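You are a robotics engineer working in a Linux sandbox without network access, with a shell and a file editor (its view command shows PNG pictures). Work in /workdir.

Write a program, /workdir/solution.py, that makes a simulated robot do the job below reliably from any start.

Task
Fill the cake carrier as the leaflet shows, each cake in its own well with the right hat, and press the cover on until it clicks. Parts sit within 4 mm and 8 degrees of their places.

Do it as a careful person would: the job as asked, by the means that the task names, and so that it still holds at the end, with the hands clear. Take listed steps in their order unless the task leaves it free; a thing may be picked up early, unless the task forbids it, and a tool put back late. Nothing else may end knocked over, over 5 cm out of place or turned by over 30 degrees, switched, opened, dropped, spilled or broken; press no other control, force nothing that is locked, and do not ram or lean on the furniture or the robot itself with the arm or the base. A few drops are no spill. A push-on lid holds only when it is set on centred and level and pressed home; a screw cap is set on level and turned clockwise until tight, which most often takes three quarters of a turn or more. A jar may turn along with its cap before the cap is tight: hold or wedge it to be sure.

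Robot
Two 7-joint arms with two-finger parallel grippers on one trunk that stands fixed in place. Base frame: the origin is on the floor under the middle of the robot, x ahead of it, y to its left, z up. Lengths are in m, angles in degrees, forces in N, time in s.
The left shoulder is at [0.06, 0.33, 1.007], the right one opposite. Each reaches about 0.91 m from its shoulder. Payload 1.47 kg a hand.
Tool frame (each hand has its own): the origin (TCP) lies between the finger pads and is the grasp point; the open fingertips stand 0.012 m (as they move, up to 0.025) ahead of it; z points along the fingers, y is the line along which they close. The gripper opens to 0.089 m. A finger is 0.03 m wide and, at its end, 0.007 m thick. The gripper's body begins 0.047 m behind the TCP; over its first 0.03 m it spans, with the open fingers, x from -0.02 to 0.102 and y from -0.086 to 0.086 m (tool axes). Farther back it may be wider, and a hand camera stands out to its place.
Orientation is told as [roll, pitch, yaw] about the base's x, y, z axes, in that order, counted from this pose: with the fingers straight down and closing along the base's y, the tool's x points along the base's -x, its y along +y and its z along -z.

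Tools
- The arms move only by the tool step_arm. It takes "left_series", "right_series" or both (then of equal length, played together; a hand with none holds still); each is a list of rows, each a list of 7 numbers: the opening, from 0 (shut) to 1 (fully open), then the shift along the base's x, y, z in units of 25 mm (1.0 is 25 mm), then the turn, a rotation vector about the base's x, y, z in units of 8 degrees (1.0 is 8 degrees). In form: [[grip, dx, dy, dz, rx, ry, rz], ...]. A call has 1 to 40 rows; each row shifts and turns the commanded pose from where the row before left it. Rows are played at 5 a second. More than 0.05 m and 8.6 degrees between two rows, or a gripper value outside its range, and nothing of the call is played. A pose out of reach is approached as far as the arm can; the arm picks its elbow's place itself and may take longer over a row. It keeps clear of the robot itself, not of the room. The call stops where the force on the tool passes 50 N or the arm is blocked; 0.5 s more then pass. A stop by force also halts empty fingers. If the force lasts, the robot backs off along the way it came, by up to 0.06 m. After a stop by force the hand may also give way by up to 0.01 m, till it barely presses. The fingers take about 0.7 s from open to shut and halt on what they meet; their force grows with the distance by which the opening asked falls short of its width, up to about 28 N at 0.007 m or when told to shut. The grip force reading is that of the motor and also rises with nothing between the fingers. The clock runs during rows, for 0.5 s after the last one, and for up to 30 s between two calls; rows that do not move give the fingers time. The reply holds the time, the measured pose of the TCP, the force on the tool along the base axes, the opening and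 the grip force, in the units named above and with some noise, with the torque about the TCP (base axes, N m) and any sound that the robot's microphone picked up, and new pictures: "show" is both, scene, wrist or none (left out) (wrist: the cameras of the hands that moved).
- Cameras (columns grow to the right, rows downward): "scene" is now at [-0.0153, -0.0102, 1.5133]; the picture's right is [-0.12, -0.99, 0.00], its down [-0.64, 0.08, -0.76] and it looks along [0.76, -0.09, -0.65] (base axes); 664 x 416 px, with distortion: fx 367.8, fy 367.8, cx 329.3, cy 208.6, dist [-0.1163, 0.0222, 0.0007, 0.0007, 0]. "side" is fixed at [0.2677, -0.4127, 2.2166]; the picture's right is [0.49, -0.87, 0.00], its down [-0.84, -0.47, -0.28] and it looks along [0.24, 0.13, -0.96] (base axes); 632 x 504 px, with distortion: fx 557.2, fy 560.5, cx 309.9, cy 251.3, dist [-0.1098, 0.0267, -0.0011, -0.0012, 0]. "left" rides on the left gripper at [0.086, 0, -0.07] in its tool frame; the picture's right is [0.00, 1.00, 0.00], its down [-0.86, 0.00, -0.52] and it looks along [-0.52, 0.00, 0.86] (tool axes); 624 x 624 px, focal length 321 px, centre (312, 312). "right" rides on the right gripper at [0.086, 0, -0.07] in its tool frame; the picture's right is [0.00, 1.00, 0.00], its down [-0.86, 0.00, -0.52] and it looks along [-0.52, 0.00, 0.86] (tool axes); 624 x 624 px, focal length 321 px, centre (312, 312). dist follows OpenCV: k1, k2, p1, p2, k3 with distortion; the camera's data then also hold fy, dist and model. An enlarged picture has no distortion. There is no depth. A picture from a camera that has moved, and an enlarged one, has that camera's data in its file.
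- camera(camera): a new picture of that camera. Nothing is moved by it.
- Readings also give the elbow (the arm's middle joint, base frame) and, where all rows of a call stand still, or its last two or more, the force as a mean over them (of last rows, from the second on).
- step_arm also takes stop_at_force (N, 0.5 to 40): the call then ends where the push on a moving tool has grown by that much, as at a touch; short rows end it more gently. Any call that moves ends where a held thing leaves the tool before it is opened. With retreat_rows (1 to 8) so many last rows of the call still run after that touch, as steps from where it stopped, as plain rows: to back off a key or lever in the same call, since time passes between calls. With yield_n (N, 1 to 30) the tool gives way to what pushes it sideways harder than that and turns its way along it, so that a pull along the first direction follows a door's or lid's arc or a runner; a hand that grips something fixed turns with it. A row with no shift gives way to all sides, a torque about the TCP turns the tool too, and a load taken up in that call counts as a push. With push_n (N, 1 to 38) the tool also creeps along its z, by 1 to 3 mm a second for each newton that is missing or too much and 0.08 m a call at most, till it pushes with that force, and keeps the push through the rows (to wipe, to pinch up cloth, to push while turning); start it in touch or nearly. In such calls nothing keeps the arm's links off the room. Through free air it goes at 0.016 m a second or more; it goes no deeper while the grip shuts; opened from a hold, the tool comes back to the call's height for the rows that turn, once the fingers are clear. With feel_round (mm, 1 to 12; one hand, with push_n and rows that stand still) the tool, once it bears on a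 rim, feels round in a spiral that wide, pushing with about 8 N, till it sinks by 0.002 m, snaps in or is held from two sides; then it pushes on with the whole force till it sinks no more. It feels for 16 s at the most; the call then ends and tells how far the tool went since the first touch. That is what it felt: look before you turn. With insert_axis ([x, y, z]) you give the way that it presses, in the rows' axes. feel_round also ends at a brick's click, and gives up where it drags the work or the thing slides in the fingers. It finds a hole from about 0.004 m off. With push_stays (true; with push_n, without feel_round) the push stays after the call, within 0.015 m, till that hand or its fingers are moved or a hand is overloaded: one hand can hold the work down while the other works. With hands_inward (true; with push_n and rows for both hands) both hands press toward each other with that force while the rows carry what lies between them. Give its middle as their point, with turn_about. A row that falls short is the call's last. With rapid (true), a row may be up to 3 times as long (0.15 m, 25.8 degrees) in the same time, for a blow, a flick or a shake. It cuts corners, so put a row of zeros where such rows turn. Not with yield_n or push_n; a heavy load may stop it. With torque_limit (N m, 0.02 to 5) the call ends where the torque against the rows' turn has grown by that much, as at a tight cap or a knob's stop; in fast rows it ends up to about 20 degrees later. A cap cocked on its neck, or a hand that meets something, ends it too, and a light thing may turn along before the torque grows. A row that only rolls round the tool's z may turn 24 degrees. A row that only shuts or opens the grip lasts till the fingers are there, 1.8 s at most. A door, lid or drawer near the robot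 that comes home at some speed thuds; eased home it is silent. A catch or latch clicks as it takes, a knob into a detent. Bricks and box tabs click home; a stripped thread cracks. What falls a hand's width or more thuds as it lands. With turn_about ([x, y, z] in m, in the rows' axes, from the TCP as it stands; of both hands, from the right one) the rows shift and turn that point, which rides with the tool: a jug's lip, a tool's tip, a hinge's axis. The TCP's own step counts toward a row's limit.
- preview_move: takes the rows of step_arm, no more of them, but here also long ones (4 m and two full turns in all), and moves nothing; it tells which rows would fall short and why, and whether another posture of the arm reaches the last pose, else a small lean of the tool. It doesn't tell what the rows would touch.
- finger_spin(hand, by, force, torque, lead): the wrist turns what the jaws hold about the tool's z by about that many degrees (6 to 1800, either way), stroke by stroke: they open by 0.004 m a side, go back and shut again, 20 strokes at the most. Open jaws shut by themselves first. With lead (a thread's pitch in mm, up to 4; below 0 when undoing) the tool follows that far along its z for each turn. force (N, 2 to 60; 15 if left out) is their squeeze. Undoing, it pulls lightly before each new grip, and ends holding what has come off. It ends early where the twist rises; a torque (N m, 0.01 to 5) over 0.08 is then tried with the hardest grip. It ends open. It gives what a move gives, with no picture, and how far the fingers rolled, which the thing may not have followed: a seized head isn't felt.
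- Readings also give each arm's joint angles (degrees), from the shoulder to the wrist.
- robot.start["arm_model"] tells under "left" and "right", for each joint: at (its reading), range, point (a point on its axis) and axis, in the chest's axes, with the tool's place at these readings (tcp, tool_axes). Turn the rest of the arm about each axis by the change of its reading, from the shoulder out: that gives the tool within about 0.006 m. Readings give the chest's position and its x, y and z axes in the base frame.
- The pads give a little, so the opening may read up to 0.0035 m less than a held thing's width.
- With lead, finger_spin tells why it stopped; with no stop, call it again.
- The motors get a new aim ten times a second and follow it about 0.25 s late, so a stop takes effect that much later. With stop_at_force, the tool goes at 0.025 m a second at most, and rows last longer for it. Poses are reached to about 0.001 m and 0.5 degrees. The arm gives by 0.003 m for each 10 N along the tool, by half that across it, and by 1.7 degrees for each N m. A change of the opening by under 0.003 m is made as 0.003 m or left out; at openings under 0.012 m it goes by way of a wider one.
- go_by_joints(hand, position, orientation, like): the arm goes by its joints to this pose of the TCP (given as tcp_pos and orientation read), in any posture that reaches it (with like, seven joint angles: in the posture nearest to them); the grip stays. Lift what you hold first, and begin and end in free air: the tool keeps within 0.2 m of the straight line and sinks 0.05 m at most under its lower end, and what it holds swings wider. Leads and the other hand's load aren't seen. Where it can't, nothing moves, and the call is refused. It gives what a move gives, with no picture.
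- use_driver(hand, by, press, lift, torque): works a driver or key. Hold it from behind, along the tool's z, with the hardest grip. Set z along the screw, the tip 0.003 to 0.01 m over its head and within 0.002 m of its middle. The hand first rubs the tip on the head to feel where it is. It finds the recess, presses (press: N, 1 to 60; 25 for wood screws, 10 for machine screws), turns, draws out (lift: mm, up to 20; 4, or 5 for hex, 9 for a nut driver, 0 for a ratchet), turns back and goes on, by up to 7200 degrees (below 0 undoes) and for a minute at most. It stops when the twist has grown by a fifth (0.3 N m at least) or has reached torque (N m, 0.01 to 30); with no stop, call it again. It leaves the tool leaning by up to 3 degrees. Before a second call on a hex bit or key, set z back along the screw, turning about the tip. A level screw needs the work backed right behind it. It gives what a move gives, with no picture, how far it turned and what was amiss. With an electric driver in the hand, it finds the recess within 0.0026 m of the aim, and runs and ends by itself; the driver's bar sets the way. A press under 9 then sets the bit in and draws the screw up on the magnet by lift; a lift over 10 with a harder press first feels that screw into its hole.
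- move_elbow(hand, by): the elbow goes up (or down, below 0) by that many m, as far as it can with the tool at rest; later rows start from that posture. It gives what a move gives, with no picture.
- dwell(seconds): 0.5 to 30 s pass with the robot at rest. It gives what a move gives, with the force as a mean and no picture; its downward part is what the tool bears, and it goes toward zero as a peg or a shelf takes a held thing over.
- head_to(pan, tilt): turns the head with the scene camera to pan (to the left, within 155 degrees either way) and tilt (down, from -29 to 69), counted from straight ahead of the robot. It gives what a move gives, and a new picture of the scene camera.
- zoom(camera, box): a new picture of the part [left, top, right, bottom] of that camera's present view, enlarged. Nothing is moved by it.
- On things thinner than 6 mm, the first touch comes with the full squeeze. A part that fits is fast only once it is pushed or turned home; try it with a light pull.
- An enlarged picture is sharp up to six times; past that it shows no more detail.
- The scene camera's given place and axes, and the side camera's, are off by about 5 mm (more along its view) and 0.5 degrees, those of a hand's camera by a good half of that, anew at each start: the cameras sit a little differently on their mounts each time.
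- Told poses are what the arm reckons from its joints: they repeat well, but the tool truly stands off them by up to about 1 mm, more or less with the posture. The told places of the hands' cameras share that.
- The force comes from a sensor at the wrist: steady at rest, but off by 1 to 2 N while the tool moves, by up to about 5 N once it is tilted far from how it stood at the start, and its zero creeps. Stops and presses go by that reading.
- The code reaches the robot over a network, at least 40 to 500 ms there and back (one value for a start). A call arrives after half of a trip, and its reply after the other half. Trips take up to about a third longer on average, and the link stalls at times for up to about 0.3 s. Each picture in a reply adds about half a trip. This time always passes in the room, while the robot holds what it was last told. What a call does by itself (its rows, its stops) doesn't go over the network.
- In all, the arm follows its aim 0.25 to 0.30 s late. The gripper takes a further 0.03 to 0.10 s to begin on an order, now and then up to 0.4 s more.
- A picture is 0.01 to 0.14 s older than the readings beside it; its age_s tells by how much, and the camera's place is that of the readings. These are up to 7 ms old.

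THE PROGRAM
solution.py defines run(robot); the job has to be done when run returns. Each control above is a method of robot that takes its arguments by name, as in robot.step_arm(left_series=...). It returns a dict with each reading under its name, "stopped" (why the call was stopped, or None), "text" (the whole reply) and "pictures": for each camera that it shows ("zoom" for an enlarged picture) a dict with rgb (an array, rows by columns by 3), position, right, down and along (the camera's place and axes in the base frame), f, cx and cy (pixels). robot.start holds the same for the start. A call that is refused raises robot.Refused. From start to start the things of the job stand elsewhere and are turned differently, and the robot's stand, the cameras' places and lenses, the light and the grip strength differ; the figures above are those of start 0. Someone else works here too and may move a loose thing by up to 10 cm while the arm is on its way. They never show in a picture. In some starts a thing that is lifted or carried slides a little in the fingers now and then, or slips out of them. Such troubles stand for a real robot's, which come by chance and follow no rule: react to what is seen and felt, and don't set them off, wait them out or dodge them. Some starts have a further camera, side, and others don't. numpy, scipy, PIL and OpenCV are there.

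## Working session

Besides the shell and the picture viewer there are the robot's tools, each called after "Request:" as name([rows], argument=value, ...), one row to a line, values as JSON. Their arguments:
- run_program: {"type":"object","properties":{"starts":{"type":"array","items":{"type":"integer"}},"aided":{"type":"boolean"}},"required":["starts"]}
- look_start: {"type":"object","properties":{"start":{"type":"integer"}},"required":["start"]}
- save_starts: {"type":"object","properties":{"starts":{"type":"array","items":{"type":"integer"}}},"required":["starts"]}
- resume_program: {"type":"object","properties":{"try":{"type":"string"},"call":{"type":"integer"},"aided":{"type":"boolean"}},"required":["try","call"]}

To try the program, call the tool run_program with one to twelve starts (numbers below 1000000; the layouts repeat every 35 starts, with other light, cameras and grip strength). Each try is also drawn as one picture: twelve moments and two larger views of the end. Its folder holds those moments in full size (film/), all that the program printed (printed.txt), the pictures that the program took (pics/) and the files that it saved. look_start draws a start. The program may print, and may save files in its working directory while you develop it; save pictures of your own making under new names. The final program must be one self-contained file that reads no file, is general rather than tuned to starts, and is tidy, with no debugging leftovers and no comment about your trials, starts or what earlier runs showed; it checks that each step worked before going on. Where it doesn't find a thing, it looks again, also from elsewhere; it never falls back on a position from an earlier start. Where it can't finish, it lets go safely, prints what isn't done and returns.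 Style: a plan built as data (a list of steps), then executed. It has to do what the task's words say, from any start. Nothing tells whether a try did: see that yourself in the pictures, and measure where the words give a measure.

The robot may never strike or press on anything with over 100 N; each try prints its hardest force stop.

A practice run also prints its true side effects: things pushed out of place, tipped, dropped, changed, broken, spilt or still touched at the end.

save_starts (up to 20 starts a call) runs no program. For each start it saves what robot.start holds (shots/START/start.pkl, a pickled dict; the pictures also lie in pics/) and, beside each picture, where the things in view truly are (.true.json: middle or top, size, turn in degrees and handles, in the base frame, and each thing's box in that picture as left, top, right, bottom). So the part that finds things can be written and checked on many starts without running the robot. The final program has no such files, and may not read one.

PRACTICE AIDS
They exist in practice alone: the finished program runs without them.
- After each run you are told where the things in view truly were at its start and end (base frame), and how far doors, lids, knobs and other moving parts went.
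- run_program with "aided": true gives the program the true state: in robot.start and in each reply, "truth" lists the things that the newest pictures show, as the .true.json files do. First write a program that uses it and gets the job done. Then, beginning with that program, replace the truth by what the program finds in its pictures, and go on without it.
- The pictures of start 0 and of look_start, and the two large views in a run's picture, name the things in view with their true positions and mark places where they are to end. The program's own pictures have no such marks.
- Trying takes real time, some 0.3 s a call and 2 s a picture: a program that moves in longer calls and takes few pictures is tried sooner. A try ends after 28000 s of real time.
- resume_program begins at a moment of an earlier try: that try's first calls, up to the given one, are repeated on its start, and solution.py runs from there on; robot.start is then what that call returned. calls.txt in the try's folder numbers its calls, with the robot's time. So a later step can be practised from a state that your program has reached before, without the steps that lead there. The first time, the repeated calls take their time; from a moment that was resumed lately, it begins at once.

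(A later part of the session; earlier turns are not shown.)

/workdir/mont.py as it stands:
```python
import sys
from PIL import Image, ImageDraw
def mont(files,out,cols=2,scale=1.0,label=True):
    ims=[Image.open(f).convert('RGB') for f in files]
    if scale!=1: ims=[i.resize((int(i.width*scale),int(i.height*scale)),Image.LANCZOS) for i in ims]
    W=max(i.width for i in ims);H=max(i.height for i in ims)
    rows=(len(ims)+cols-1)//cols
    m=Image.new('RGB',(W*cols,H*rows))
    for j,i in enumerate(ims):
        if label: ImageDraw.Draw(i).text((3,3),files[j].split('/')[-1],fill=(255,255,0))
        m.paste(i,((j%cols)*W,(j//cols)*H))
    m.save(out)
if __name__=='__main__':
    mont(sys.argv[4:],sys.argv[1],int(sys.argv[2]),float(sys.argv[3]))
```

```bash
cd /workdir && cat src/c_things.py; cat dd.py; ls runs/021_start8 runs/021_start8/* | head -40
```

```text
# ---------------------------------------------------------------- the things: shapes and looks

FLAVOURS = ("chocolate", "red velvet", "lemon")
HAT_COLOURS = ("pink", "green", "blue")
FLOOR = 0.004
WELLS = grid((-0.076, 0, 0.076), (-0.04, 0.04), 0)
CAKE_TOP = 0.046
HAT_LYING = shift(0, 0, 0.0142) @ turn(Y, 103.3)
HAT_BAND = np.vstack([ring(0.0125, z, 48) for z in (0, 0.009)])
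LEAFLET_SHEET = shift(0, 0, 0.0057) @ turn(Y, 30) @ frame(np.array([-Y, Z, -X]).T)
LEAFLET_PLAN = LEAFLET_SHEET @ shift(0.1265, 0.064, 0)
PLAN_SCALE = 0.55
LEVEL_SLACK = (0.004, 0.004, 0.0001, 0.02, 0.02, 2)
# The printed colours, as logarithms of their red, green and blue against the paper's.
INKS = {"chocolate": (-1.01, -1.1, -1.14), "red velvet": (-0.54, -1.03, -1.06), "lemon": (-0.11, -0.36, -0.87),
        "pink": (-0.48, -0.87, -0.67), "green": (-1.04, -0.67, -0.97), "blue": (-1.05, -0.81, -0.51)}


def corners(a, b, zs):
    return grid((-a, a), (-b, b), zs)


def radial(lift=0.0):
    return unit(ring(1, lift))


def cone_radius(z):
    return 0.0123 - (z - 0.009) * 0.341


def ball(centre, radius):
    return np.vstack([ring(radius * np.cos(a), radius * np.sin(a), 16) for a in np.linspace(-1.4, 1.4, 9)]) + centre


def box(a, b, bottom, top, x=0.0, y=0.0):
    return shift(x, y, (bottom + top) / 2), (a, b, (top - bottom) / 2), 0.0


def bead(z, radius):
    return shift(0, 0, z), (0, 0, 0), radius


@dataclass
class Shape:
    """What a kind of thing looks like, how it may rest on the table and what room it takes."""
    edges: list
    rests: list
    turns: int
    boxes: list
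    slack: tuple = LEVEL_SLACK
    squash: float = 0.0


def base_shape(colour):
    rim = np.vstack([outline(0.1165, 0.081, 0.02), outline(0.122, 0.086, 0.004)])
    probes = [("teal", 1, rim), ("teal", -1, outline(0.136, 0.1, 0.004)), ("wood", -1, outline(0.09, 0.055, 0.004))]
    hull = np.vstack([corners(0.1254, 0.0894, (0, 0.005)), corners(0.118, 0.0823, 0.022)])
    walls = [box(0.003, 0.084, 0, 0.022, x=x) for x in (-0.117, 0.117)]
    walls += [box(0.12, 0.003, 0, 0.022, y=y) for y in (-0.081, 0.081)]
    return Shape([Edge("teal", hull)], [(np.eye(4), probes)], 2, walls + [box(0.126, 0.09, 0, FLOOR)])


def insert_shape(colour):
    plate = np.vstack([grid((-0.106, -0.038, 0.038, 0.106), np.linspace(-0.07, 0.07, 7), 0.016),
                       grid((-0.076, 0, 0.076), (-0.072, 0.072), 0.016)])
    holes = np.vstack([ring(0.014, 0.016, 6) + well for well in WELLS])
    probes = [("white", 1, plate), ("white", -0.7, holes), ("white", -0.3, outline(0.124, 0.088, 0.016))]
    edges = [Edge("white", ring(0.0244, z) + well, radial() * way, 1)
             for well in WELLS for z, way in ((0.017, 1), (0.014, -1))]
    return Shape(edges + [Edge("white", corners(0.1142, 0.0782, (0.014, 0.017)))], [(np.eye(4), probes)], 2,
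                 [box(0.114, 0.078, 0, 0.017), box(0.03, 0.007, 0.017, 0.042)])


def cover_shape(colour):
    bars = [(0.1211, 0.1234), (-0.0873, 0.0873)], [(-0.1234, 0.1234), (0.0847, 0.0873)]
    edges = [Edge("pale teal", grid(*bar, (0, 0.006)) * (way, way, 1)) for bar in bars for way in (1, -1)]
    probes = [("pale teal", 0.7, outline(0.122, 0.086, 0.003)), ("teal", -0.7, outline(0.108, 0.072, 0.003)),
              ("teal", 0.6, grid(np.linspace(-0.045, 0.045, 7), 0, 0.136)),
              ("teal", -0.4, outline(0.065, 0.025, 0.136))]
    return Shape(edges + [Edge("teal", corners(0.0494, 0.0077, (0.1305, 0.141)))], [(np.eye(4), probes)], 2,
                 [box(0.123, 0.087, 0, 0.112), box(0.05, 0.008, 0.112, 0.142)])


def cake_shape(colour):
    profile = [(0.021, 0), (0.0253, 0.026), (0.0259, 0.03), (0.0244, 0.034)]
    body = np.vstack([ring(r, z, 32) for r, z in profile])
    edges = [Edge(colour, body, np.outer(body[:, 2] == 0, -Z)), Edge("cream", ring(0.0023, 0.0431), None, 1)]
    upright = [(colour, 1, ring(0.0228, 0.033, 16)), (colour, -0.5, ring(0.012, 0.042, 8)),
               ("cream", 0.4, ring(0.015, 0.042, 8)), (colour, -0.4, ring(0.038, 0.033, 16))]
    toppled = [(colour, 0.9, grid(0, (-0.017, 0, 0.017), (0.005, 0.016, 0.027))),
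               ("cream", 0.3, grid(0, (-0.008, 0, 0.008), 0.043)),
               (colour, -0.6, np.vstack([grid(0, (-0.036, 0.036), (0, 0.03)), grid(0, 0, (-0.015, 0.046))]))]
    rests = [(shift(0, 0, FLOOR), upright), (shift(0, 0, 0.015) @ turn(Y, 33), upright),
             (shift(0, 0, 0.021) @ turn(Y, 81), toppled)]
    return Shape(edges, rests, 0, [bead(0.025, 0.026)], (0.004, 0.004, 0.002, 6, 6, 6), 0.115)


def hat_shape(colour):
    flank = radial(0.341)
    stripes = ((0.009, 1), (0.016, -1), (0.0182, 1), (0.026, -1), (0.0282, 1))
    cone = np.vstack([ring(cone_radius(z), z) for z in (0.009, 0.039)])
    edges = [Edge(colour, ring(cone_radius(z) + 0.00013, z), flank, -side) for z, side in stripes]
    edges += [Edge(colour, cone, np.vstack([flank, flank])), Edge("white", ball(Z * 0.0439, 0.0041))]
    body = np.vstack([grid(0, (-0.007, 0, 0.007), 0.014), grid(0, (-0.003, 0.003), 0.023), grid(0, 0, 0.033)])
    beside = np.vstack([grid(0, (-0.018, 0.018), (0.01, 0.02)), grid(0, (-0.012, 0.012), 0.035), grid(0, 0, -0.006)])
    lying = [(colour, 1.2, body), ("white", 0.3, grid(0, 0, 0.043)), (colour, -0.8, beside)]
    upright = [(colour, 1.2, ring(0.0095, 0.014, 8)), ("white", 0.3, grid(0, 0, 0.043)),
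               (colour, -0.8, ring(0.024, 0.02, 8))]
    rests = [(HAT_LYING, lying), (shift(0, 0, 0.011) @ turn(Y, 62), lying), (shift(0, 0, 0.03), upright),
             (shift(0, 0, FLOOR + CAKE_TOP), upright)]
    beads = [bead(0.005, 0.0131), bead(0.021, 0.0085), bead(0.033, 0.005), bead(0.044, 0.0042), bead(-0.013, 0.003)]
    return Shape(edges, rests, 0, beads, (0.004, 0.004, 0.003, 15, 15, 15))


def block_shape(colour):
    holes = grid(np.linspace(-0.12, 0.12, 6), 0, 0.024)
    probes = [("block", 0.5, grid(np.linspace(-0.134, 0.134, 12), (-0.018, 0, 0.018), 0.024)),
              ("block", -0.3, outline(0.152, 0.038, 0.024, 0.02)), ("speck", 1, holes)]
    edges = [Edge("block", corners(0.14, 0.025, (0, 0.024)))]
    return Shape(edges, [(np.eye(4), probes)], 2, [box(0.14, 0.025, 0, 0.024)])


def sheet_shape(colour):
    probes = [("paper", 1, outline(0.122, 0.06, 0.004, 0.015)), ("paper", -1, outline(0.142, 0.08, 0.004, 0.015))]
    return Shape([Edge("paper", corners(0.129, 0.0665, 0.004))], [(np.eye(4), probes)], 2,
                 [box(0.135, 0.073, 0, 0.004)])


def leaflet_shape(colour):
    paper = apply(LEAFLET_SHEET, grid(np.linspace(-0.2, 0.2, 11), (0.005, 0.138), 0))
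    around = np.vstack([grid(np.linspace(-0.2, 0.2, 11), -0.015, 0), grid((-0.225, 0.225), (0.02, 0.06, 0.1), 0)])
    probes = [("white", 0.6, paper), ("white", -0.6, apply(LEAFLET_SHEET, around)),
              ("teal", 0.6, apply(LEAFLET_PLAN, outline(0.066, 0.046, 0))),
              ("teal", -0.6, apply(LEAFLET_PLAN, outline(0.05, 0.03, 0)))]
    edges = [Edge("white", apply(LEAFLET_SHEET, grid((-0.21, 0.21), (0, 0.297), 0))),
             Edge("teal", apply(LEAFLET_PLAN, corners(0.0695, 0.0495, 0)))]
    sheet = LEAFLET_SHEET @ shift(0, 0.1485, -0.004), (0.21, 0.15, 0.006), 0.0
    return Shape(edges, [(np.eye(4), probes)], 1, [sheet, box(0.08, 0.21, 0, 0.03, x=0.075)],
                 (0.006, 0.006, 0.002, 0.3, 1, 3))


SHAPES = {"base": base_shape, "insert": insert_shape, "cover": cover_shape, "cake": cake_shape, "hat": hat_shape,
          "block": block_shape, "sheet": sheet_shape, "leaflet": leaflet_shape}


class Thing:
    def __init__(self, kind, colour="", pose=None):
        self.kind, self.colour, self.pose = kind, colour, pose
        self.shape, self.share = SHAPES[kind](colour), 0.0

    def __str__(self):
        return f"{self.colour} {self.kind}".strip()

    @property
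    def middle(self):
        return apply(self.pose, [Z * self.shape.boxes[0][0][2, 3]])[0]

    def boxes(self):
        return [(self.pose @ pose, half, pad) for pose, half, pad in self.shape.boxes]

    def balls(self):
        """Balls (x, y, z, radius) in the thing's own frame that mark out its room."""
        parts = []
        for pose, half, pad in self.shape.boxes:
            points = apply(pose, grid(*(np.linspace(-h, h, int(np.ceil(2 * h / 0.03)) + 1) for h in half)))
            parts.append(np.c_[points, np.full(len(points), pad)])
        return np.vstack(parts)

    def hull(self):
        balls = self.balls()
        return apply(self.pose, (balls[:, None, :3] + (balls[:, None, 3:] + 0.001) * ball(0, 1)[::3]).reshape(-1, 3))

    def measure(self, views, slack=None):
        """Move the thing to where it fits the pictures best; gives the share of its edges that they show."""
        for reach in (0.008, 0.003):
            self.pose, self.share = fit(views, self.shape.edges, self.pose, slack or self.shape.slack,
                                        np.geomspace(reach, 0.001, 4))
        if not self.shape.turns:
            self.pose = squared(self.pose)
        if self.kind == "hat":
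            above = apply(self.pose, HAT_BAND)[:, 2].min() - TABLE_Z
            sight = self.pose[:3, 3] - views[-1].eye
            if abs(above) < 0.003:
                self.pose = shift(*(-sight * above / sight[2])) @ self.pose
        return self.share

    def candidates(self, views, centre, half, count):
        """The likeliest poses in a rectangle of the table, as (score, pose), best first."""
        small = self.shape.turns == 0
        cell, apart = (0.003, 0.025) if small else (0.004, 0.08)
        found = []
        for rest, probes in self.shape.rests:
            yaws = np.arange(0, 360 / max(self.shape.turns, 1), 15 if small else 3)
            yaws = [0] if small and tilt(rest) < 1 else yaws
            probes = [(colour, weight, apply(rest, points)) for colour, weight, points in probes]
            score, yaw, place = sweep(views, probes, centre, half, cell, yaws)
            for _ in range(count):
                best = np.unravel_index(score.argmax(), score.shape)
                found.append((score[best], planar(*place[best], yaw[best]) @ rest))
                score[norm(place - place[best]) < apart] = -9
        return sorted(found, key=lambda one: -one[0])


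def find_table(view):
    """The table's frame: its origin in the middle of the near edge, its x away from the robot."""
    def rim(inset):
        return np.vstack([grid(inset, np.linspace(-0.58, 0.58, 30), 0),
                          grid(np.linspace(0.02, 0.45, 15), (inset - 0.6, 0.6 - inset), 0)])

    probes = [("wood", side, np.vstack([rim(side * 0.005), rim(side * 0.02)])) for side in (1, -1)]
    score, yaw, place = sweep([view], probes, (0.4, -0.05), (0.25, 0.3), 0.004, np.arange(-15, 15.1, 0.5))
    best = np.unravel_index(score.argmax(), score.shape)
    return planar(*place[best], yaw[best]), score[best]


def find(views, kind, colour, centre, half, count=1):
    """Up to count things of one kind and colour in a rectangle of the table, the surest first."""
    trials = []
    for score, pose in Thing(kind, colour).candidates(views, centre, half, count + 1):
        if score > 0.4:
            thing = Thing(kind, colour, pose)
            trials.append((thing.measure(views) + score / 3, thing))
    found = []
    for _, thing in sorted(trials, key=lambda trial: -trial[0]):
        if all(norm(thing.middle - other.middle) > 0.02 for other in found):
            found.append(thing)
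    return found[:count]


def read_leaflet(view, leaflet):
    """The flavour and the hat that the leaflet's view from above shows in each well, or None if it is unclear."""
    pose, share = fit([view], leaflet.shape.edges[1:], leaflet.pose, leaflet.shape.slack)

    def colours(points):
        return sample(view.rgb, view.project(apply(pose @ LEAFLET_PLAN, points * PLAN_SCALE))[None])[0] + 1

    def ink(well, radii, names):
        seen = np.log(colours(np.vstack([ring(r, 0) for r in radii]) + well).mean(0) / paper)
        name = min(names, key=lambda name: norm(seen - INKS[name]))
        return name if norm(seen - INKS[name]) < 0.3 else None

    paper = np.median(colours(grid((-0.038, 0.038), (-0.06, -0.04, 0.04, 0.06), 0)), 0)
    recipe = [(ink(well, (0.0215, 0.023), FLAVOURS), ink(well, (0.006, 0.008, 0.01), HAT_COLOURS)) for well in WELLS]
    return recipe if share > 0.7 and all(map(all, recipe)) else None
import pickle,glob,time,sys,os
import numpy as np, cv2
np.set_printoptions(precision=4,suppress=True,linewidth=170)
for _f in sorted(glob.glob('/workdir/src/*.py')): exec(compile(open(_f).read(),_f,'exec'))
exec(open('/workdir/dl.py').read().replace('    import __main__ as M\n','').replace('M.View','View2').replace('M.',''))
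def pads(w,P=(0.0072,0.015,0.0015,0)):
    th,xw,ch,dz=P; tip=tip_ahead(w)+dz; h=w/2
    side=np.array([(-xw,h,tip-.034),(-xw,h,tip-ch),(-xw+ch,h,tip),(xw-ch,h,tip),(xw,h+.002,tip-.0004),(xw,h+th,tip-.0004),(xw,h+th,tip-.016)])
    return [Edge('dark',side*(1,s,1)) for s in(1,-1)]
_V=View
def View2(pic,g,c=np.eye(4)):
    v=_V(pic,g); v.pose=c@v.pose; return v
def cal(d,hand,tags=('insert','base','hat','cover','cake','s0','s1','s2','s3')):
    vs=[]
    for sh in d['shots']:
        if sh['hand']==hand and sh['tag'] in tags: vs.append(View2(sh['pic'],wood_gains(sh['pic']),inverse(sh['pose']))); w=sh['width']
    return fit(vs,pads(w),np.eye(4),(.004,.004,.004,.3,.3,.3),reaches=(.01,.006,.003,.0015,.001))[0]
def prep(d,bias=(-.00125,0,.00205)):
    C={h:cal(d,h)@shift(*bias) for h in('left','right')}
    G={h:np.mean([wood_gains(sh['pic']) for sh in d['shots'] if sh['hand']==h and sh['tag'][0]=='s'],0) for h in C}
    for sh in d['shots']:
        T=sh['pose']; v=sh['v']=View2(sh['pic'],G[sh['hand']],T@inverse(C[sh['hand']])@inverse(T))
        w=sh['width']/2; tip=tip_ahead(2*w)
        for s in(1,-1):
            v.hide(apply(T,grid((-.017,.017),(s*(w-.001),s*(w+.014)),(tip+.001,tip-.05))))
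            v.hide(apply(T,np.vstack([grid((-.017,.022),(s*(w+.001),s*(w+.03)),tip-.037),grid((-.017,.022),(s*.012,s*.1),-.058)])))
        v.hide(apply(T,grid((-.03,.027),(-.1,.1),(-.046,-.06))))
def load(only=None):
    D=fixed(only)
    for d in D.values(): prep(d)
    return D
def tpose(t): return planar(*t['centre'][:2],t['yaw'],t['centre'][2]-t['size'][2]/2)
def views(d,*tags): return [x['v'] for x in d['shots'] if x['tag'] in tags]
def truths(d,name): return [t for t in d['truth'] if name in t['name']]
def over(v,P,rad,items,size=380,gain=1.0):
    """items: (edges,pose,col)"""
    P=np.array(P,float); im=np.ascontiguousarray(np.clip(crop(v,v.rgb*gain,P,rad,size),0,255).astype(np.uint8))
    u=v.project(P); k=rad*v.focal[0]/norm(P-v.eye)
    for E,p,col in items:
        for e in E:
            pts,_=e.trace(v,p)
            if len(pts):
                for x in (v.project(apply(p,pts))-u)*size/2/k+size/2: cv2.circle(im,(int(x[0]),int(x[1])),0,col,-1)
    return im
SURVEYS=[0,1,2,3,5,6,7,8,9,11,12,13,14,18]
def each(L=SURVEYS):
    for s in L: yield s,load((s,))[s]
def lv(f):
    d=pickle.load(open(f,'rb')); v=View.__new__(View); v.rgb=d['rgb'].astype(np.float32); v.pose=d['pose']; v.tool=d['tool']; v.focal=d['focal']; v.centre=d['centre']; v.open=d['open'].astype(np.float32); v.dist=None; v.maps={}
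    return v,Thing(*d['thing']),d['truth']
runs/021_start8/calls.txt
runs/021_start8/film.png
runs/021_start8/log.txt
runs/021_start8/printed.txt
runs/021_start8/solution.py

runs/021_start8:
calls.txt
film.png
log.txt
printed.txt
solution.py
st
v

runs/021_start8/st:
0045_insert.pkl
0070_cake.pkl
0091_cake.pkl
0112_cake.pkl
0133_cake.pkl
0173_cake.pkl
0218_cake.pkl
0257_cake.pkl
0278_cake.pkl
0299_hat.pkl
0397_hat.pkl
0495_hat.pkl

runs/021_start8/v:
0021_sees_base.jpg
0021_sees_base.pkl
0024_closer_blue_hat.jpg
0024_closer_blue_hat.pkl
0027_closer_blue_hat.jpg
0027_closer_blue_hat.pkl
0030_closer_pink_hat.jpg
0030_closer_pink_hat.pkl
0035_closer_pink_hat.jpg
0035_closer_pink_hat.pkl
```

```bash
cd /workdir && cat runs/021_start8/printed.txt | cut -c1-300; awk -F'[][ ]' '$2>=128 && $2<=182' runs/021_start8/log.txt | grep -v guesses | cut -c1-220; echo ......; awk -F'[][ ]' '$2>=299 && $2<=360' runs/021_start8/log.txt | cut -c1-220
```

```text
[136 263s] the right arm refused a move: it found no way there; nothing moved
[179 354s] no free way for the right arm
[179 354s] no free way for the right arm
[352 712s] the blue hat does not go into its place
[448 896s] the blue hat does not go into its place
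[548 1091s] the blue hat does not go into its place
[559 1117s] Not in place: blue hat, pink hat, green hat, green hat, pink hat, blue hat, cover
calls 559 sim 1117s real 1212s cpu 143s
[129 251s]   ! step_arm stopped in row 21 (right hand): the force on the tool changed by as much as was asked; the commanded pose now  [] [[-0.4, -0.8, -1.7], [0.2, -0.1, 0.7]]
[129 251s]   lower short 0.7 xy [0.3 0.1] ang 0.3 F [ 0.2 -0.1  0.7] w 0.0449
[133 256s]   sees True red velvet cake q0.86 at [ 0.584 -0.201  0.767] tilt 1 err [ 1.  -1.7  0.4] ttilt 0
[133 256s] DO red velvet cake
[133 256s]   transfer red velvet cake [0.527 0.361 0.768] 1.9 right lean 35 w0.045 cost 1.3 tool-tilt 34 
[133 256s]   route right 2
[136 263s] PRINT the right arm refused a move: it found no way there; nothing moved
[136 263s] LET GO
[139 272s] SURVEY
[148 287s]   found base q0.90 at [ 0.599 -0.164  0.751] tilt 0 err [-0.2 -1.7  0. ] ttilt 0 dyaw 0.2
[148 287s]   found leaflet q0.84 at [ 0.845 -0.096  0.74 ] tilt 1
[148 287s]   found cover q0.80 at [ 0.852 -0.467  0.811] tilt 0 err [-0.3 -1.9  0.2] ttilt 0 dyaw -0.3
[148 287s]   found block q0.73 at [ 0.482 -0.446  0.752] tilt 0
[148 287s]   found sheet q0.42 at [0.538 0.169 0.742] tilt 0 err [ 0.1 -6.8  0. ] ttilt 0 dyaw -1.4
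[148 287s] REVIEW
[151 292s]   sees True base q0.98 at [ 0.6   -0.164  0.751] tilt 0 err [ 0.7 -1.8  0.1] ttilt 0 dyaw 0.2
[151 292s]   sees True insert q0.99 at [ 0.599 -0.164  0.765] tilt 0 err [ 1.  -1.  -0.1] ttilt 0 dyaw -0.1
[151 292s]   sees True chocolate cake q0.98 at [ 0.655 -0.231  0.767] tilt 0 err [ 0.9 -1.4 -0.2] ttilt 0
[151 292s]   sees True lemon cake q0.98 at [ 0.687 -0.156  0.767] tilt 0 err [ 1.9 -0.9 -0.2] ttilt 0
[151 292s]   sees True red velvet cake q0.98 at [ 0.584 -0.2    0.767] tilt 0 err [ 1.1 -1.4 -0.4] ttilt 0
[151 292s]   found red velvet cake q0.91 at [0.527 0.361 0.766] tilt 2 err [ 0.8 -2.1  3.4] ttilt 0
[151 292s]   found lemon cake q1.00 at [0.482 0.19  0.767] tilt 1 err [ 0.  -0.8 -0.2] ttilt 0
[151 292s]   found chocolate cake q0.97 at [0.631 0.322 0.766] tilt 4 err [ 0.8 -1.2  1. ] ttilt 6
[154 301s]   closer blue hat [ 0.644 -0.39   0.753] ['blue hat q0.88 at [ 0.634 -0.392  0.751] tilt 102 err [-0.2 -1.5 -0.2] ttilt 104', 'blue hat q0.27 at [ 0.63  -0.385  0.748] tilt 115 err [-4.1  5.6 -2.6] ttilt 104']
[157 306s]   closer blue hat [ 0.548 -0.298  0.753] ['blue hat q0.87 at [ 0.545 -0.288  0.751] tilt 102 err [ 0.4 -0.3  0.8] ttilt 103', 'blue hat q0.24 at [ 0.537 -0.287  0.748] tilt 118 err [-8.3  0.6 -2.2] ttilt 103']
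[157 306s]   found blue hat q0.88 at [ 0.634 -0.392  0.751] tilt 102 err [-0.2 -1.5 -0.2] ttilt 104
[157 306s]   found blue hat q0.87 at [ 0.545 -0.288  0.751] tilt 102 err [ 0.4 -0.3  0.8] ttilt 103
[160 311s]   closer pink hat [ 0.589 -0.348  0.753] ['pink hat q0.80 at [ 0.581 -0.353  0.751] tilt 103 err [-0.1 -0.7 -0.4] ttilt 104', 'pink hat q0.28 at [ 0.582 -0.361  0.748] tilt 118 err [ 0.6 -9.  -3.3] ttilt 104']
[165 320s]   closer pink hat [ 0.449 -0.367  0.753] ['pink hat q0.75 at [ 0.451 -0.378  0.751] tilt 103 err [-0.7 -1.   0.7] ttilt 103', 'pink hat q0.27 at [ 0.448 -0.386  0.748] tilt 114 err [-3.7 -8.7 -1.5] ttilt 103']
[165 320s]   found pink hat q0.80 at [ 0.581 -0.353  0.751] tilt 103 err [-0.1 -0.7 -0.4] ttilt 104
[165 320s]   found pink hat q0.75 at [ 0.451 -0.378  0.751] tilt 103 err [-0.7 -1.   0.7] ttilt 103
[168 325s]   closer green hat [ 0.422 -0.401  0.753] ['green hat q0.89 at [ 0.412 -0.399  0.751] tilt 102 err [-1.1 -0.8  0.7] ttilt 104', 'green hat q0.27 at [ 0.404 -0.393  0.749] tilt 112 err [-8.8  5.1 -1. ] ttilt 10
[173 336s]   closer green hat [ 0.571 -0.555  0.753] ['green hat q0.81 at [ 0.579 -0.547  0.75 ] tilt 104 err [-0.6 -1.4 -0.5] ttilt 104', 'green hat q0.26 at [ 0.589 -0.55   0.745] tilt 131 err [ 8.9 -4.5 -6. ] ttilt 10
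[173 336s]   found green hat q0.89 at [ 0.412 -0.399  0.751] tilt 102 err [-1.1 -0.8  0.7] ttilt 104
[173 336s]   found green hat q0.81 at [ 0.579 -0.547  0.75 ] tilt 104 err [-0.6 -1.4 -0.5] ttilt 104
[173 336s] DO red velvet cake
[173 336s]   transfer red velvet cake [0.527 0.361 0.768] 1.8 right lean 35 w0.045 cost 1.3 tool-tilt 34 
[174 339s]   route right 2
[174 339s]   route right 2
[174 339s]   route right 2
[174 339s]   route right 2
[176 350s]   POSTURE OFF right [ 94.   1. -16. 126.  18.  59.  21.] [-12.  -0.  12.   0.  -0.  -0.   0.]
[179 354s]   sees True red velvet cake q0.82 at [0.526 0.362 0.763] tilt 5 err [ 0.3 -0.8 -0.1] ttilt 0
[179 354s]   transfer red velvet cake [0.526 0.362 0.765] 1.9 left lean 10 w0.045 cost 1.3 tool-tilt 5 
[179 354s] PRINT no free way for the right arm
[179 354s] LET GO
[179 354s] PRINT no free way for the right arm
[179 354s] SURVEY
[179 354s]   route right 2
[179 354s]   route right 2
[179 354s]   route right 2
[179 354s]   route right 2
......
[299 615s]   sees True chocolate cake q0.68 at [ 0.544 -0.098  0.768] tilt 0 err [-0.5 -0.6  0.5] ttilt 0
[299 615s] DO blue hat
[299 615s]   transfer blue hat [ 0.645 -0.391  0.753] 2.0 right lean 78 w0.024 cost 0.7 tool-tilt 24 
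[299 615s]   transfer blue hat [ 0.55  -0.298  0.75 ] 3.2 right lean 105 w0.024 cost 0.2 tool-tilt 10 via [ 0.78  -0.236  0.754]
[299 615s]   transfer blue hat [ 0.645 -0.391  0.753] 2.0 right lean 78 w0.024 cost 0.7 tool-tilt 24 
[305 630s]   sees True blue hat q0.95 at [ 0.635 -0.391  0.751] tilt 103 err [ 0.7 -0.4 -0.4] ttilt 104
[308 640s]   lower short 0.6 xy [0.2 0.8] ang 0.5 F [0.4 0.  0.3] w 0.0381
[310 644s]   route right 2
[314 650s]   hold True blue hat q0.73 at [ 0.688 -0.156  0.893] tilt 1 err [ 1. -1.  1.] ttilt 1 shift [ 0.4 -0.2  0.3] [ 0.2 -1.1 -0.8] w 0.024 14.2
[316 652s]   sees True lemon cake q0.63 at [ 0.687 -0.156  0.767] tilt 0 err [ 1.6 -0.5  0.1] ttilt 0
[319 660s]   ! step_arm stopped in row 13 (right hand): the force on the tool changed by as much as was asked; the commanded pose now  [] [[-1.2, -0.6, -1.3], [0.7, -0.3, 1.4]]
[319 660s]   lower short 14.3 xy [0.3 0. ] ang 0.3 F [ 0.7 -0.3  1.4] w 0.024
[322 663s]   hold True blue hat q0.77 at [ 0.687 -0.157  0.894] tilt 0 err [ 0.8 -0.9  0.6] ttilt 1 shift [-0.5  0.1  0.5] [ 0.1 -0.2  0. ] w 0.024 14.7
[324 664s]   sees True lemon cake q0.62 at [ 0.687 -0.156  0.767] tilt 0 err [ 1.7 -0.7  0.1] ttilt 0
[327 672s]   ! step_arm stopped in row 13 (right hand): the force on the tool changed by as much as was asked; the commanded pose now  [] [[-1.0, -0.8, -1.3], [0.3, 0.2, 0.8]]
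[327 672s]   lower short 14.3 xy [ 0.4 -0.6] ang 0.5 F [0.3 0.2 0.8] w 0.024
[330 675s]   hold True blue hat q0.78 at [ 0.686 -0.155  0.894] tilt 0 err [ 1.3 -0.4  1.4] ttilt 1 shift [ 0.1 -0.1 -0.1] [0.3 0.1 0.3] w 0.024 14.0
[332 677s]   sees True lemon cake q0.57 at [ 0.687 -0.155  0.767] tilt 0 err [ 1.9 -0.2  0.2] ttilt 0
[335 685s]   ! step_arm stopped in row 14 (right hand): the force on the tool changed by as much as was asked; the commanded pose now  [] [[-1.0, -0.8, -1.2], [1.0, -0.3, 0.7]]
[335 685s]   lower short 14.0 xy [-0.7  0.9] ang 0.4 F [ 1.  -0.3  0.7] w 0.024
[338 688s]   hold True blue hat q0.79 at [ 0.687 -0.156  0.893] tilt 0 err [ 0.9 -1.1  0.5] ttilt 1 shift [ 0.  0. -0.] [ 0.2  0.  -0.1] w 0.024 14.1
[340 690s]   sees True lemon cake q0.70 at [ 0.687 -0.156  0.767] tilt 0 err [ 1.7 -0.5  0.2] ttilt 0
[343 697s]   ! step_arm stopped in row 13 (right hand): the force on the tool changed by as much as was asked; the commanded pose now  [] [[-1.3, -1.1, -1.5], [0.7, -0.2, 1.1]]
[343 697s]   lower short 14.0 xy [ 0.3 -0.3] ang 0.3 F [ 0.7 -0.2  1.1] w 0.024
[346 700s]   hold True blue hat q0.78 at [ 0.687 -0.156  0.894] tilt 0 err [ 0.9 -1.4  0.9] ttilt 1 shift [ 0.1  0.  -0.1] [-0.1 -0.1 -0.1] w 0.024 14.8
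[348 702s]   sees True lemon cake q0.69 at [ 0.687 -0.156  0.767] tilt 0 err [ 1.8 -0.7  0.2] ttilt 0
[351 710s]   ! step_arm stopped in row 12 (right hand): the force on the tool changed by as much as was asked; the commanded pose now  [] [[-1.2, -1.0, -1.1], [0.3, 0.3, 0.6]]
[351 710s]   lower short 14.7 xy [-0.  -1.1] ang 0.3 F [0.3 0.3 0.6] w 0.024
[352 712s] PRINT the blue hat does not go into its place
[352 712s] LET GO
[352 712s]   route right 2
[356 718s]   hold True blue hat q0.96 at [ 0.634 -0.391  0.83 ] tilt 103 err [-0.   0.   0.3] ttilt 102 shift [ 0.4  0.1 -0.3] [ 0.   0.2 -0.4] w 0.024 14.6
[359 728s]   lower short 0.2 xy [-0.2  0.1] ang 0.1 F [0.  0.2 0.3] w 0.024
```

```bash
cd /workdir && ls runs/021_start8/v | sed -n '/^03[0-9]/p' | grep jpg | head -20; python mont.py /tmp/m.png 2 0.9 runs/021_start8/v/0314_hold_blue_hat.jpg runs/021_start8/v/0316_sees_lemon_cake.jpg; grep -n "DO blue hat" runs/021_start2/log.txt; grep -n -A14 "DO blue hat" runs/021_start2/log.txt | cut -c1-200 | head -70; sed -n '305,320p' runs/021_start8/calls.txt | cut -c1-250
```

```text
0305_sees_blue_hat.jpg
0314_hold_blue_hat.jpg
0316_sees_lemon_cake.jpg
0322_hold_blue_hat.jpg
0324_sees_lemon_cake.jpg
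0330_hold_blue_hat.jpg
0332_sees_lemon_cake.jpg
0338_hold_blue_hat.jpg
0340_sees_lemon_cake.jpg
0346_hold_blue_hat.jpg
0348_sees_lemon_cake.jpg
0356_hold_blue_hat.jpg
0375_sees_base.jpg
0375_sees_chocolate_cake.jpg
0375_sees_insert.jpg
0375_sees_lemon_cake.jpg
0375_sees_red_velvet_cake.jpg
0378_closer_blue_hat.jpg
0381_closer_blue_hat.jpg
0384_closer_pink_hat.jpg
154:[239 464s] DO blue hat
221:[339 658s] DO blue hat
289:[440 847s] DO blue hat
366:[635 1254s] DO blue hat
154:[239 464s] DO blue hat
155-[239 464s]   transfer blue hat [ 0.451 -0.679  0.753] 1.4 right lean 78 w0.024 cost 0.3 tool-tilt 25 
156-[239 464s]   transfer blue hat [ 0.491 -0.56   0.753] 3.3 right lean 105 w0.024 cost 0.4 tool-tilt 2 via [ 0.676 -0.028  0.754]
157-[239 464s]   transfer blue hat [ 0.451 -0.679  0.753] 1.4 right lean 78 w0.024 cost 0.3 tool-tilt 25 
158-[245 477s]   sees True blue hat q0.91 at [ 0.454 -0.669  0.75 ] tilt 104 err [-0.5  0.7  0.5] ttilt 103
159-[248 487s]   lower short 0.5 xy [-0.1 -0.2] ang 0.4 F [-0.9 -0.4 -0.2] w 0.0382
160-[250 491s]   route right 2
161-[255 500s]   hold True blue hat q0.86 at [ 0.663 -0.157  0.893] tilt 1 err [-0.4  0.2 -0.4] ttilt 1 shift [0.3 0.3 0.9] [ 0.1 -0.1  1.3] w 0.0241 16.9
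162-[257 501s]   sees True lemon cake q0.81 at [ 0.662 -0.157  0.767] tilt 0 err [-0.6  0.3  0.1] ttilt 0
163-[260 510s]   ! step_arm stopped in row 16 (right hand): the force on the tool changed by as much as was asked; the commanded pose now  [] [[-0.1, 0.0, -0.3], [1.6, -0.3, -0.5]]
164-[260 510s]   lower short 11.3 xy [ 0.2 -0. ] ang 0.3 F [ 1.6 -0.3 -0.5] w 0.0241
165-[263 513s]   hold True blue hat q0.86 at [ 0.662 -0.157  0.893] tilt 0 err [-0.1  0.4 -0.5] ttilt 1 shift [-0.3 -0.1  0.2] [ 0.2 -0.2  0.3] w 0.0241 17.0
166-[265 515s]   sees True lemon cake q0.79 at [ 0.662 -0.157  0.767] tilt 0 err [-0.7  0.4  0.1] ttilt 0
167-[268 523s]   ! step_arm stopped in row 15 (right hand): the force on the tool changed by as much as was asked; the commanded pose now  [] [[0.0, 0.1, -0.4], [1.0, 0.0, -0.9]]
168-[268 523s]   lower short 12.3 xy [ 0.2 -0.2] ang 0.2 F [ 1.   0.  -0.9] w 0.0241
--
221:[339 658s] DO blue hat
222-[339 658s]   transfer blue hat [ 0.451 -0.677  0.753] 1.5 right lean 78 w0.024 cost 0.3 tool-tilt 24 
223-[339 658s]   transfer blue hat [ 0.491 -0.56   0.753] 3.2 right lean 105 w0.024 cost 0.4 tool-tilt 2 via [ 0.676 -0.028  0.754]
224-[339 658s]   transfer blue hat [ 0.451 -0.677  0.753] 1.5 right lean 78 w0.024 cost 0.3 tool-tilt 24 
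225-[340 663s]   route right 2
226-[344 669s]   sees True blue hat q0.91 at [ 0.455 -0.667  0.75 ] tilt 104 err [-0.4  0.9  0.5] ttilt 103
227-[347 679s]   lower short 0.6 xy [-0.1  0.2] ang 0.3 F [-0.8 -0.5 -0.5] w 0.0374
228-[349 684s]   route right 2
229-[355 691s]   hold True blue hat q0.84 at [ 0.664 -0.155  0.892] tilt 2 err [-0.5  0.2 -0. ] ttilt 2 shift [-0.5  0.2  1.4] [0.2 0.  1.6] w 0.0241 16.8
230-[357 693s]   sees True lemon cake q0.80 at [ 0.662 -0.156  0.767] tilt 0 err [-0.5  0.5  0.1] ttilt 0
231-[360 701s]   ! step_arm stopped in row 15 (right hand): the force on the tool changed by as much as was asked; the commanded pose now  [] [[0.4, 0.5, -0.5], [1.2, -0.1, -0.2]]
232-[360 701s]   lower short 11.1 xy [-0.2 -0.5] ang 0.2 F [ 1.2 -0.1 -0.2] w 0.0241
233-[363 704s]   hold True blue hat q0.88 at [ 0.662 -0.156  0.892] tilt 0 err [-0.3  0.1 -0. ] ttilt 1 shift [-0.   0.   0.1] [-0. -0. -0.] w 0.0241 16.7
234-[365 706s]   sees True lemon cake q0.80 at [ 0.662 -0.157  0.767] tilt 0 err [-0.6  0.4  0.1] ttilt 0
235-[368 714s]   ! step_arm stopped in row 15 (right hand): the force on the tool changed by as much as was asked; the commanded pose now  [] [[0.3, 0.5, -0.5], [0.3, -0.4, 1.7]]
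--
289:[440 847s] DO blue hat
290-[440 847s]   transfer blue hat [ 0.45  -0.675  0.753] 1.4 right lean 72 w0.024 cost 1.1 tool-tilt 30 
291-[440 847s]   transfer blue hat [ 0.491 -0.56   0.749] 3.3 right lean 105 w0.024 cost 0.4 tool-tilt 3 via [ 0.676 -0.028  0.754]
292-[440 847s]   transfer blue hat [ 0.45  -0.675  0.753] 1.4 right lean 72 w0.024 cost 1.1 tool-tilt 30 
293-[441 853s]   route right 2
294-[445 859s]   sees True blue hat q0.91 at [ 0.455 -0.665  0.751] tilt 103 err [-0.2  1.9  0.5] ttilt 103
295-[448 869s]   lower short 0.5 xy [0.6 0.3] ang 0.3 F [-1.2 -0.5 -0.3] w 0.0385
296-[450 873s]   route right 3
297-[455 880s]   hold True blue hat q0.88 at [ 0.665 -0.156  0.891] tilt 1 err [-0.4  0.4 -1. ] ttilt 0 shift [-0.6 -0.   2.3] [ 0.1 -0.3  0.6] w 0.0238 16.9
298-[457 882s]   sees True lemon cake q0.81 at [ 0.663 -0.156  0.767] tilt 0 err [-0.4  0.5  0.1] ttilt 0
299-[460 892s]   lower short 1.0 xy [ 0.2 -0.1] ang 0.1 F [ 0.7 -0.4 -0.8] w 0.0238
300-[464 897s]   sees True blue hat q0.94 at [ 0.661 -0.157  0.807] tilt 0 err [-1.6  1.   1. ] ttilt 0
301-[464 897s] DO pink hat
302-[464 897s]   transfer pink hat [ 0.407 -0.319  0.753] 5.3 right lean 92 w0.003 cost 2.4 tool-tilt 15 via [ 0.676 -0.028  0.754]
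303-[464 897s]   transfer pink hat [ 0.504 -0.347  0.753] 3.5 right lean 105 w0.024 cost 0.6 tool-tilt 1 via [ 0.566 -0.339  0.754]
--
366:[635 1254s] DO blue hat
367-[635 1254s]   transfer blue hat [ 0.491 -0.56   0.749] 4.4 right lean 105 w0.024 cost 0.4 tool-tilt 3 via [ 0.566 -0.339  0.754]
368-[642 1269s]   sees True blue hat q0.80 at [ 0.501 -0.561  0.751] tilt 103 err [-0.2  0.5  0.6] ttilt 103
369-[645 1279s]   lower short 0.7 xy [0.5 0.5] ang 0.4 F [-0.3  0.4 -0.2] w 0.0374
370-[647 1283s]   route right 3
371-[648 1285s]   POSTURE OFF right [ -1.   2. -25. 124.  10.  35. 137.] [-9. -0.  9.  0. -1. -0.  1.]
372-[652 1292s]   hold True blue hat q0.77 at [ 0.558 -0.352  0.83 ] tilt 104 err [0.1 0.1 0.6] ttilt 104 shift [ 0.1 -0.2  1.3] [0.1 0.6 0.7] w 0.0241 16.8
373-[655 1301s]   lower short 0.5 xy [0.7 0.4] ang 0.4 F [-0.5  0.2 -0.3] w 0.0241
374-[657 1306s]   transfer blue hat [ 0.563 -0.344  0.753] 2.1 right lean 72 w0.024 cost 0.5 tool-tilt 31 
375-[657 1306s]   route right 2
376-[662 1313s]   sees True blue hat q0.94 at [ 0.558 -0.353  0.751] tilt 103 err [-1.2 -1.1  0.6] ttilt 103
377-[665 1323s]   lower short 0.0 xy [0.7 0.5] ang 0.3 F [ 0.3  1.  -0.5] w 0.0389
378-[667 1328s]   route right 3
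379-[673 1336s]   hold True blue hat q0.86 at [ 0.5   -0.214  0.891] tilt 2 err [ 0.2  0.3 -1.6] ttilt 1 shift [-0.7 -0.1  1.3] [-0.4 -1.3  0.1] w 0.0238 17.1
380-[675 1338s]   sees True lemon cake q0.73 at [ 0.501 -0.213  0.767] tilt 0 err [-0.4  0.7  0.1] ttilt 0
305 630.2 s zoom
306 631.5 s step_arm
307 634.5 s step_arm
308 639.7 s step_arm
309 641.7 s step_arm
310 644.0 s step_arm
311 646.5 s go_by_joints
312 649.3 s go_by_joints
313 650.3 s step_arm
314 650.6 s zoom
315 651.8 s step_arm
316 652.1 s zoom
317 653.3 s step_arm
318 656.3 s step_arm
319 659.6 s step_arm
320 661.8 s step_arm
```

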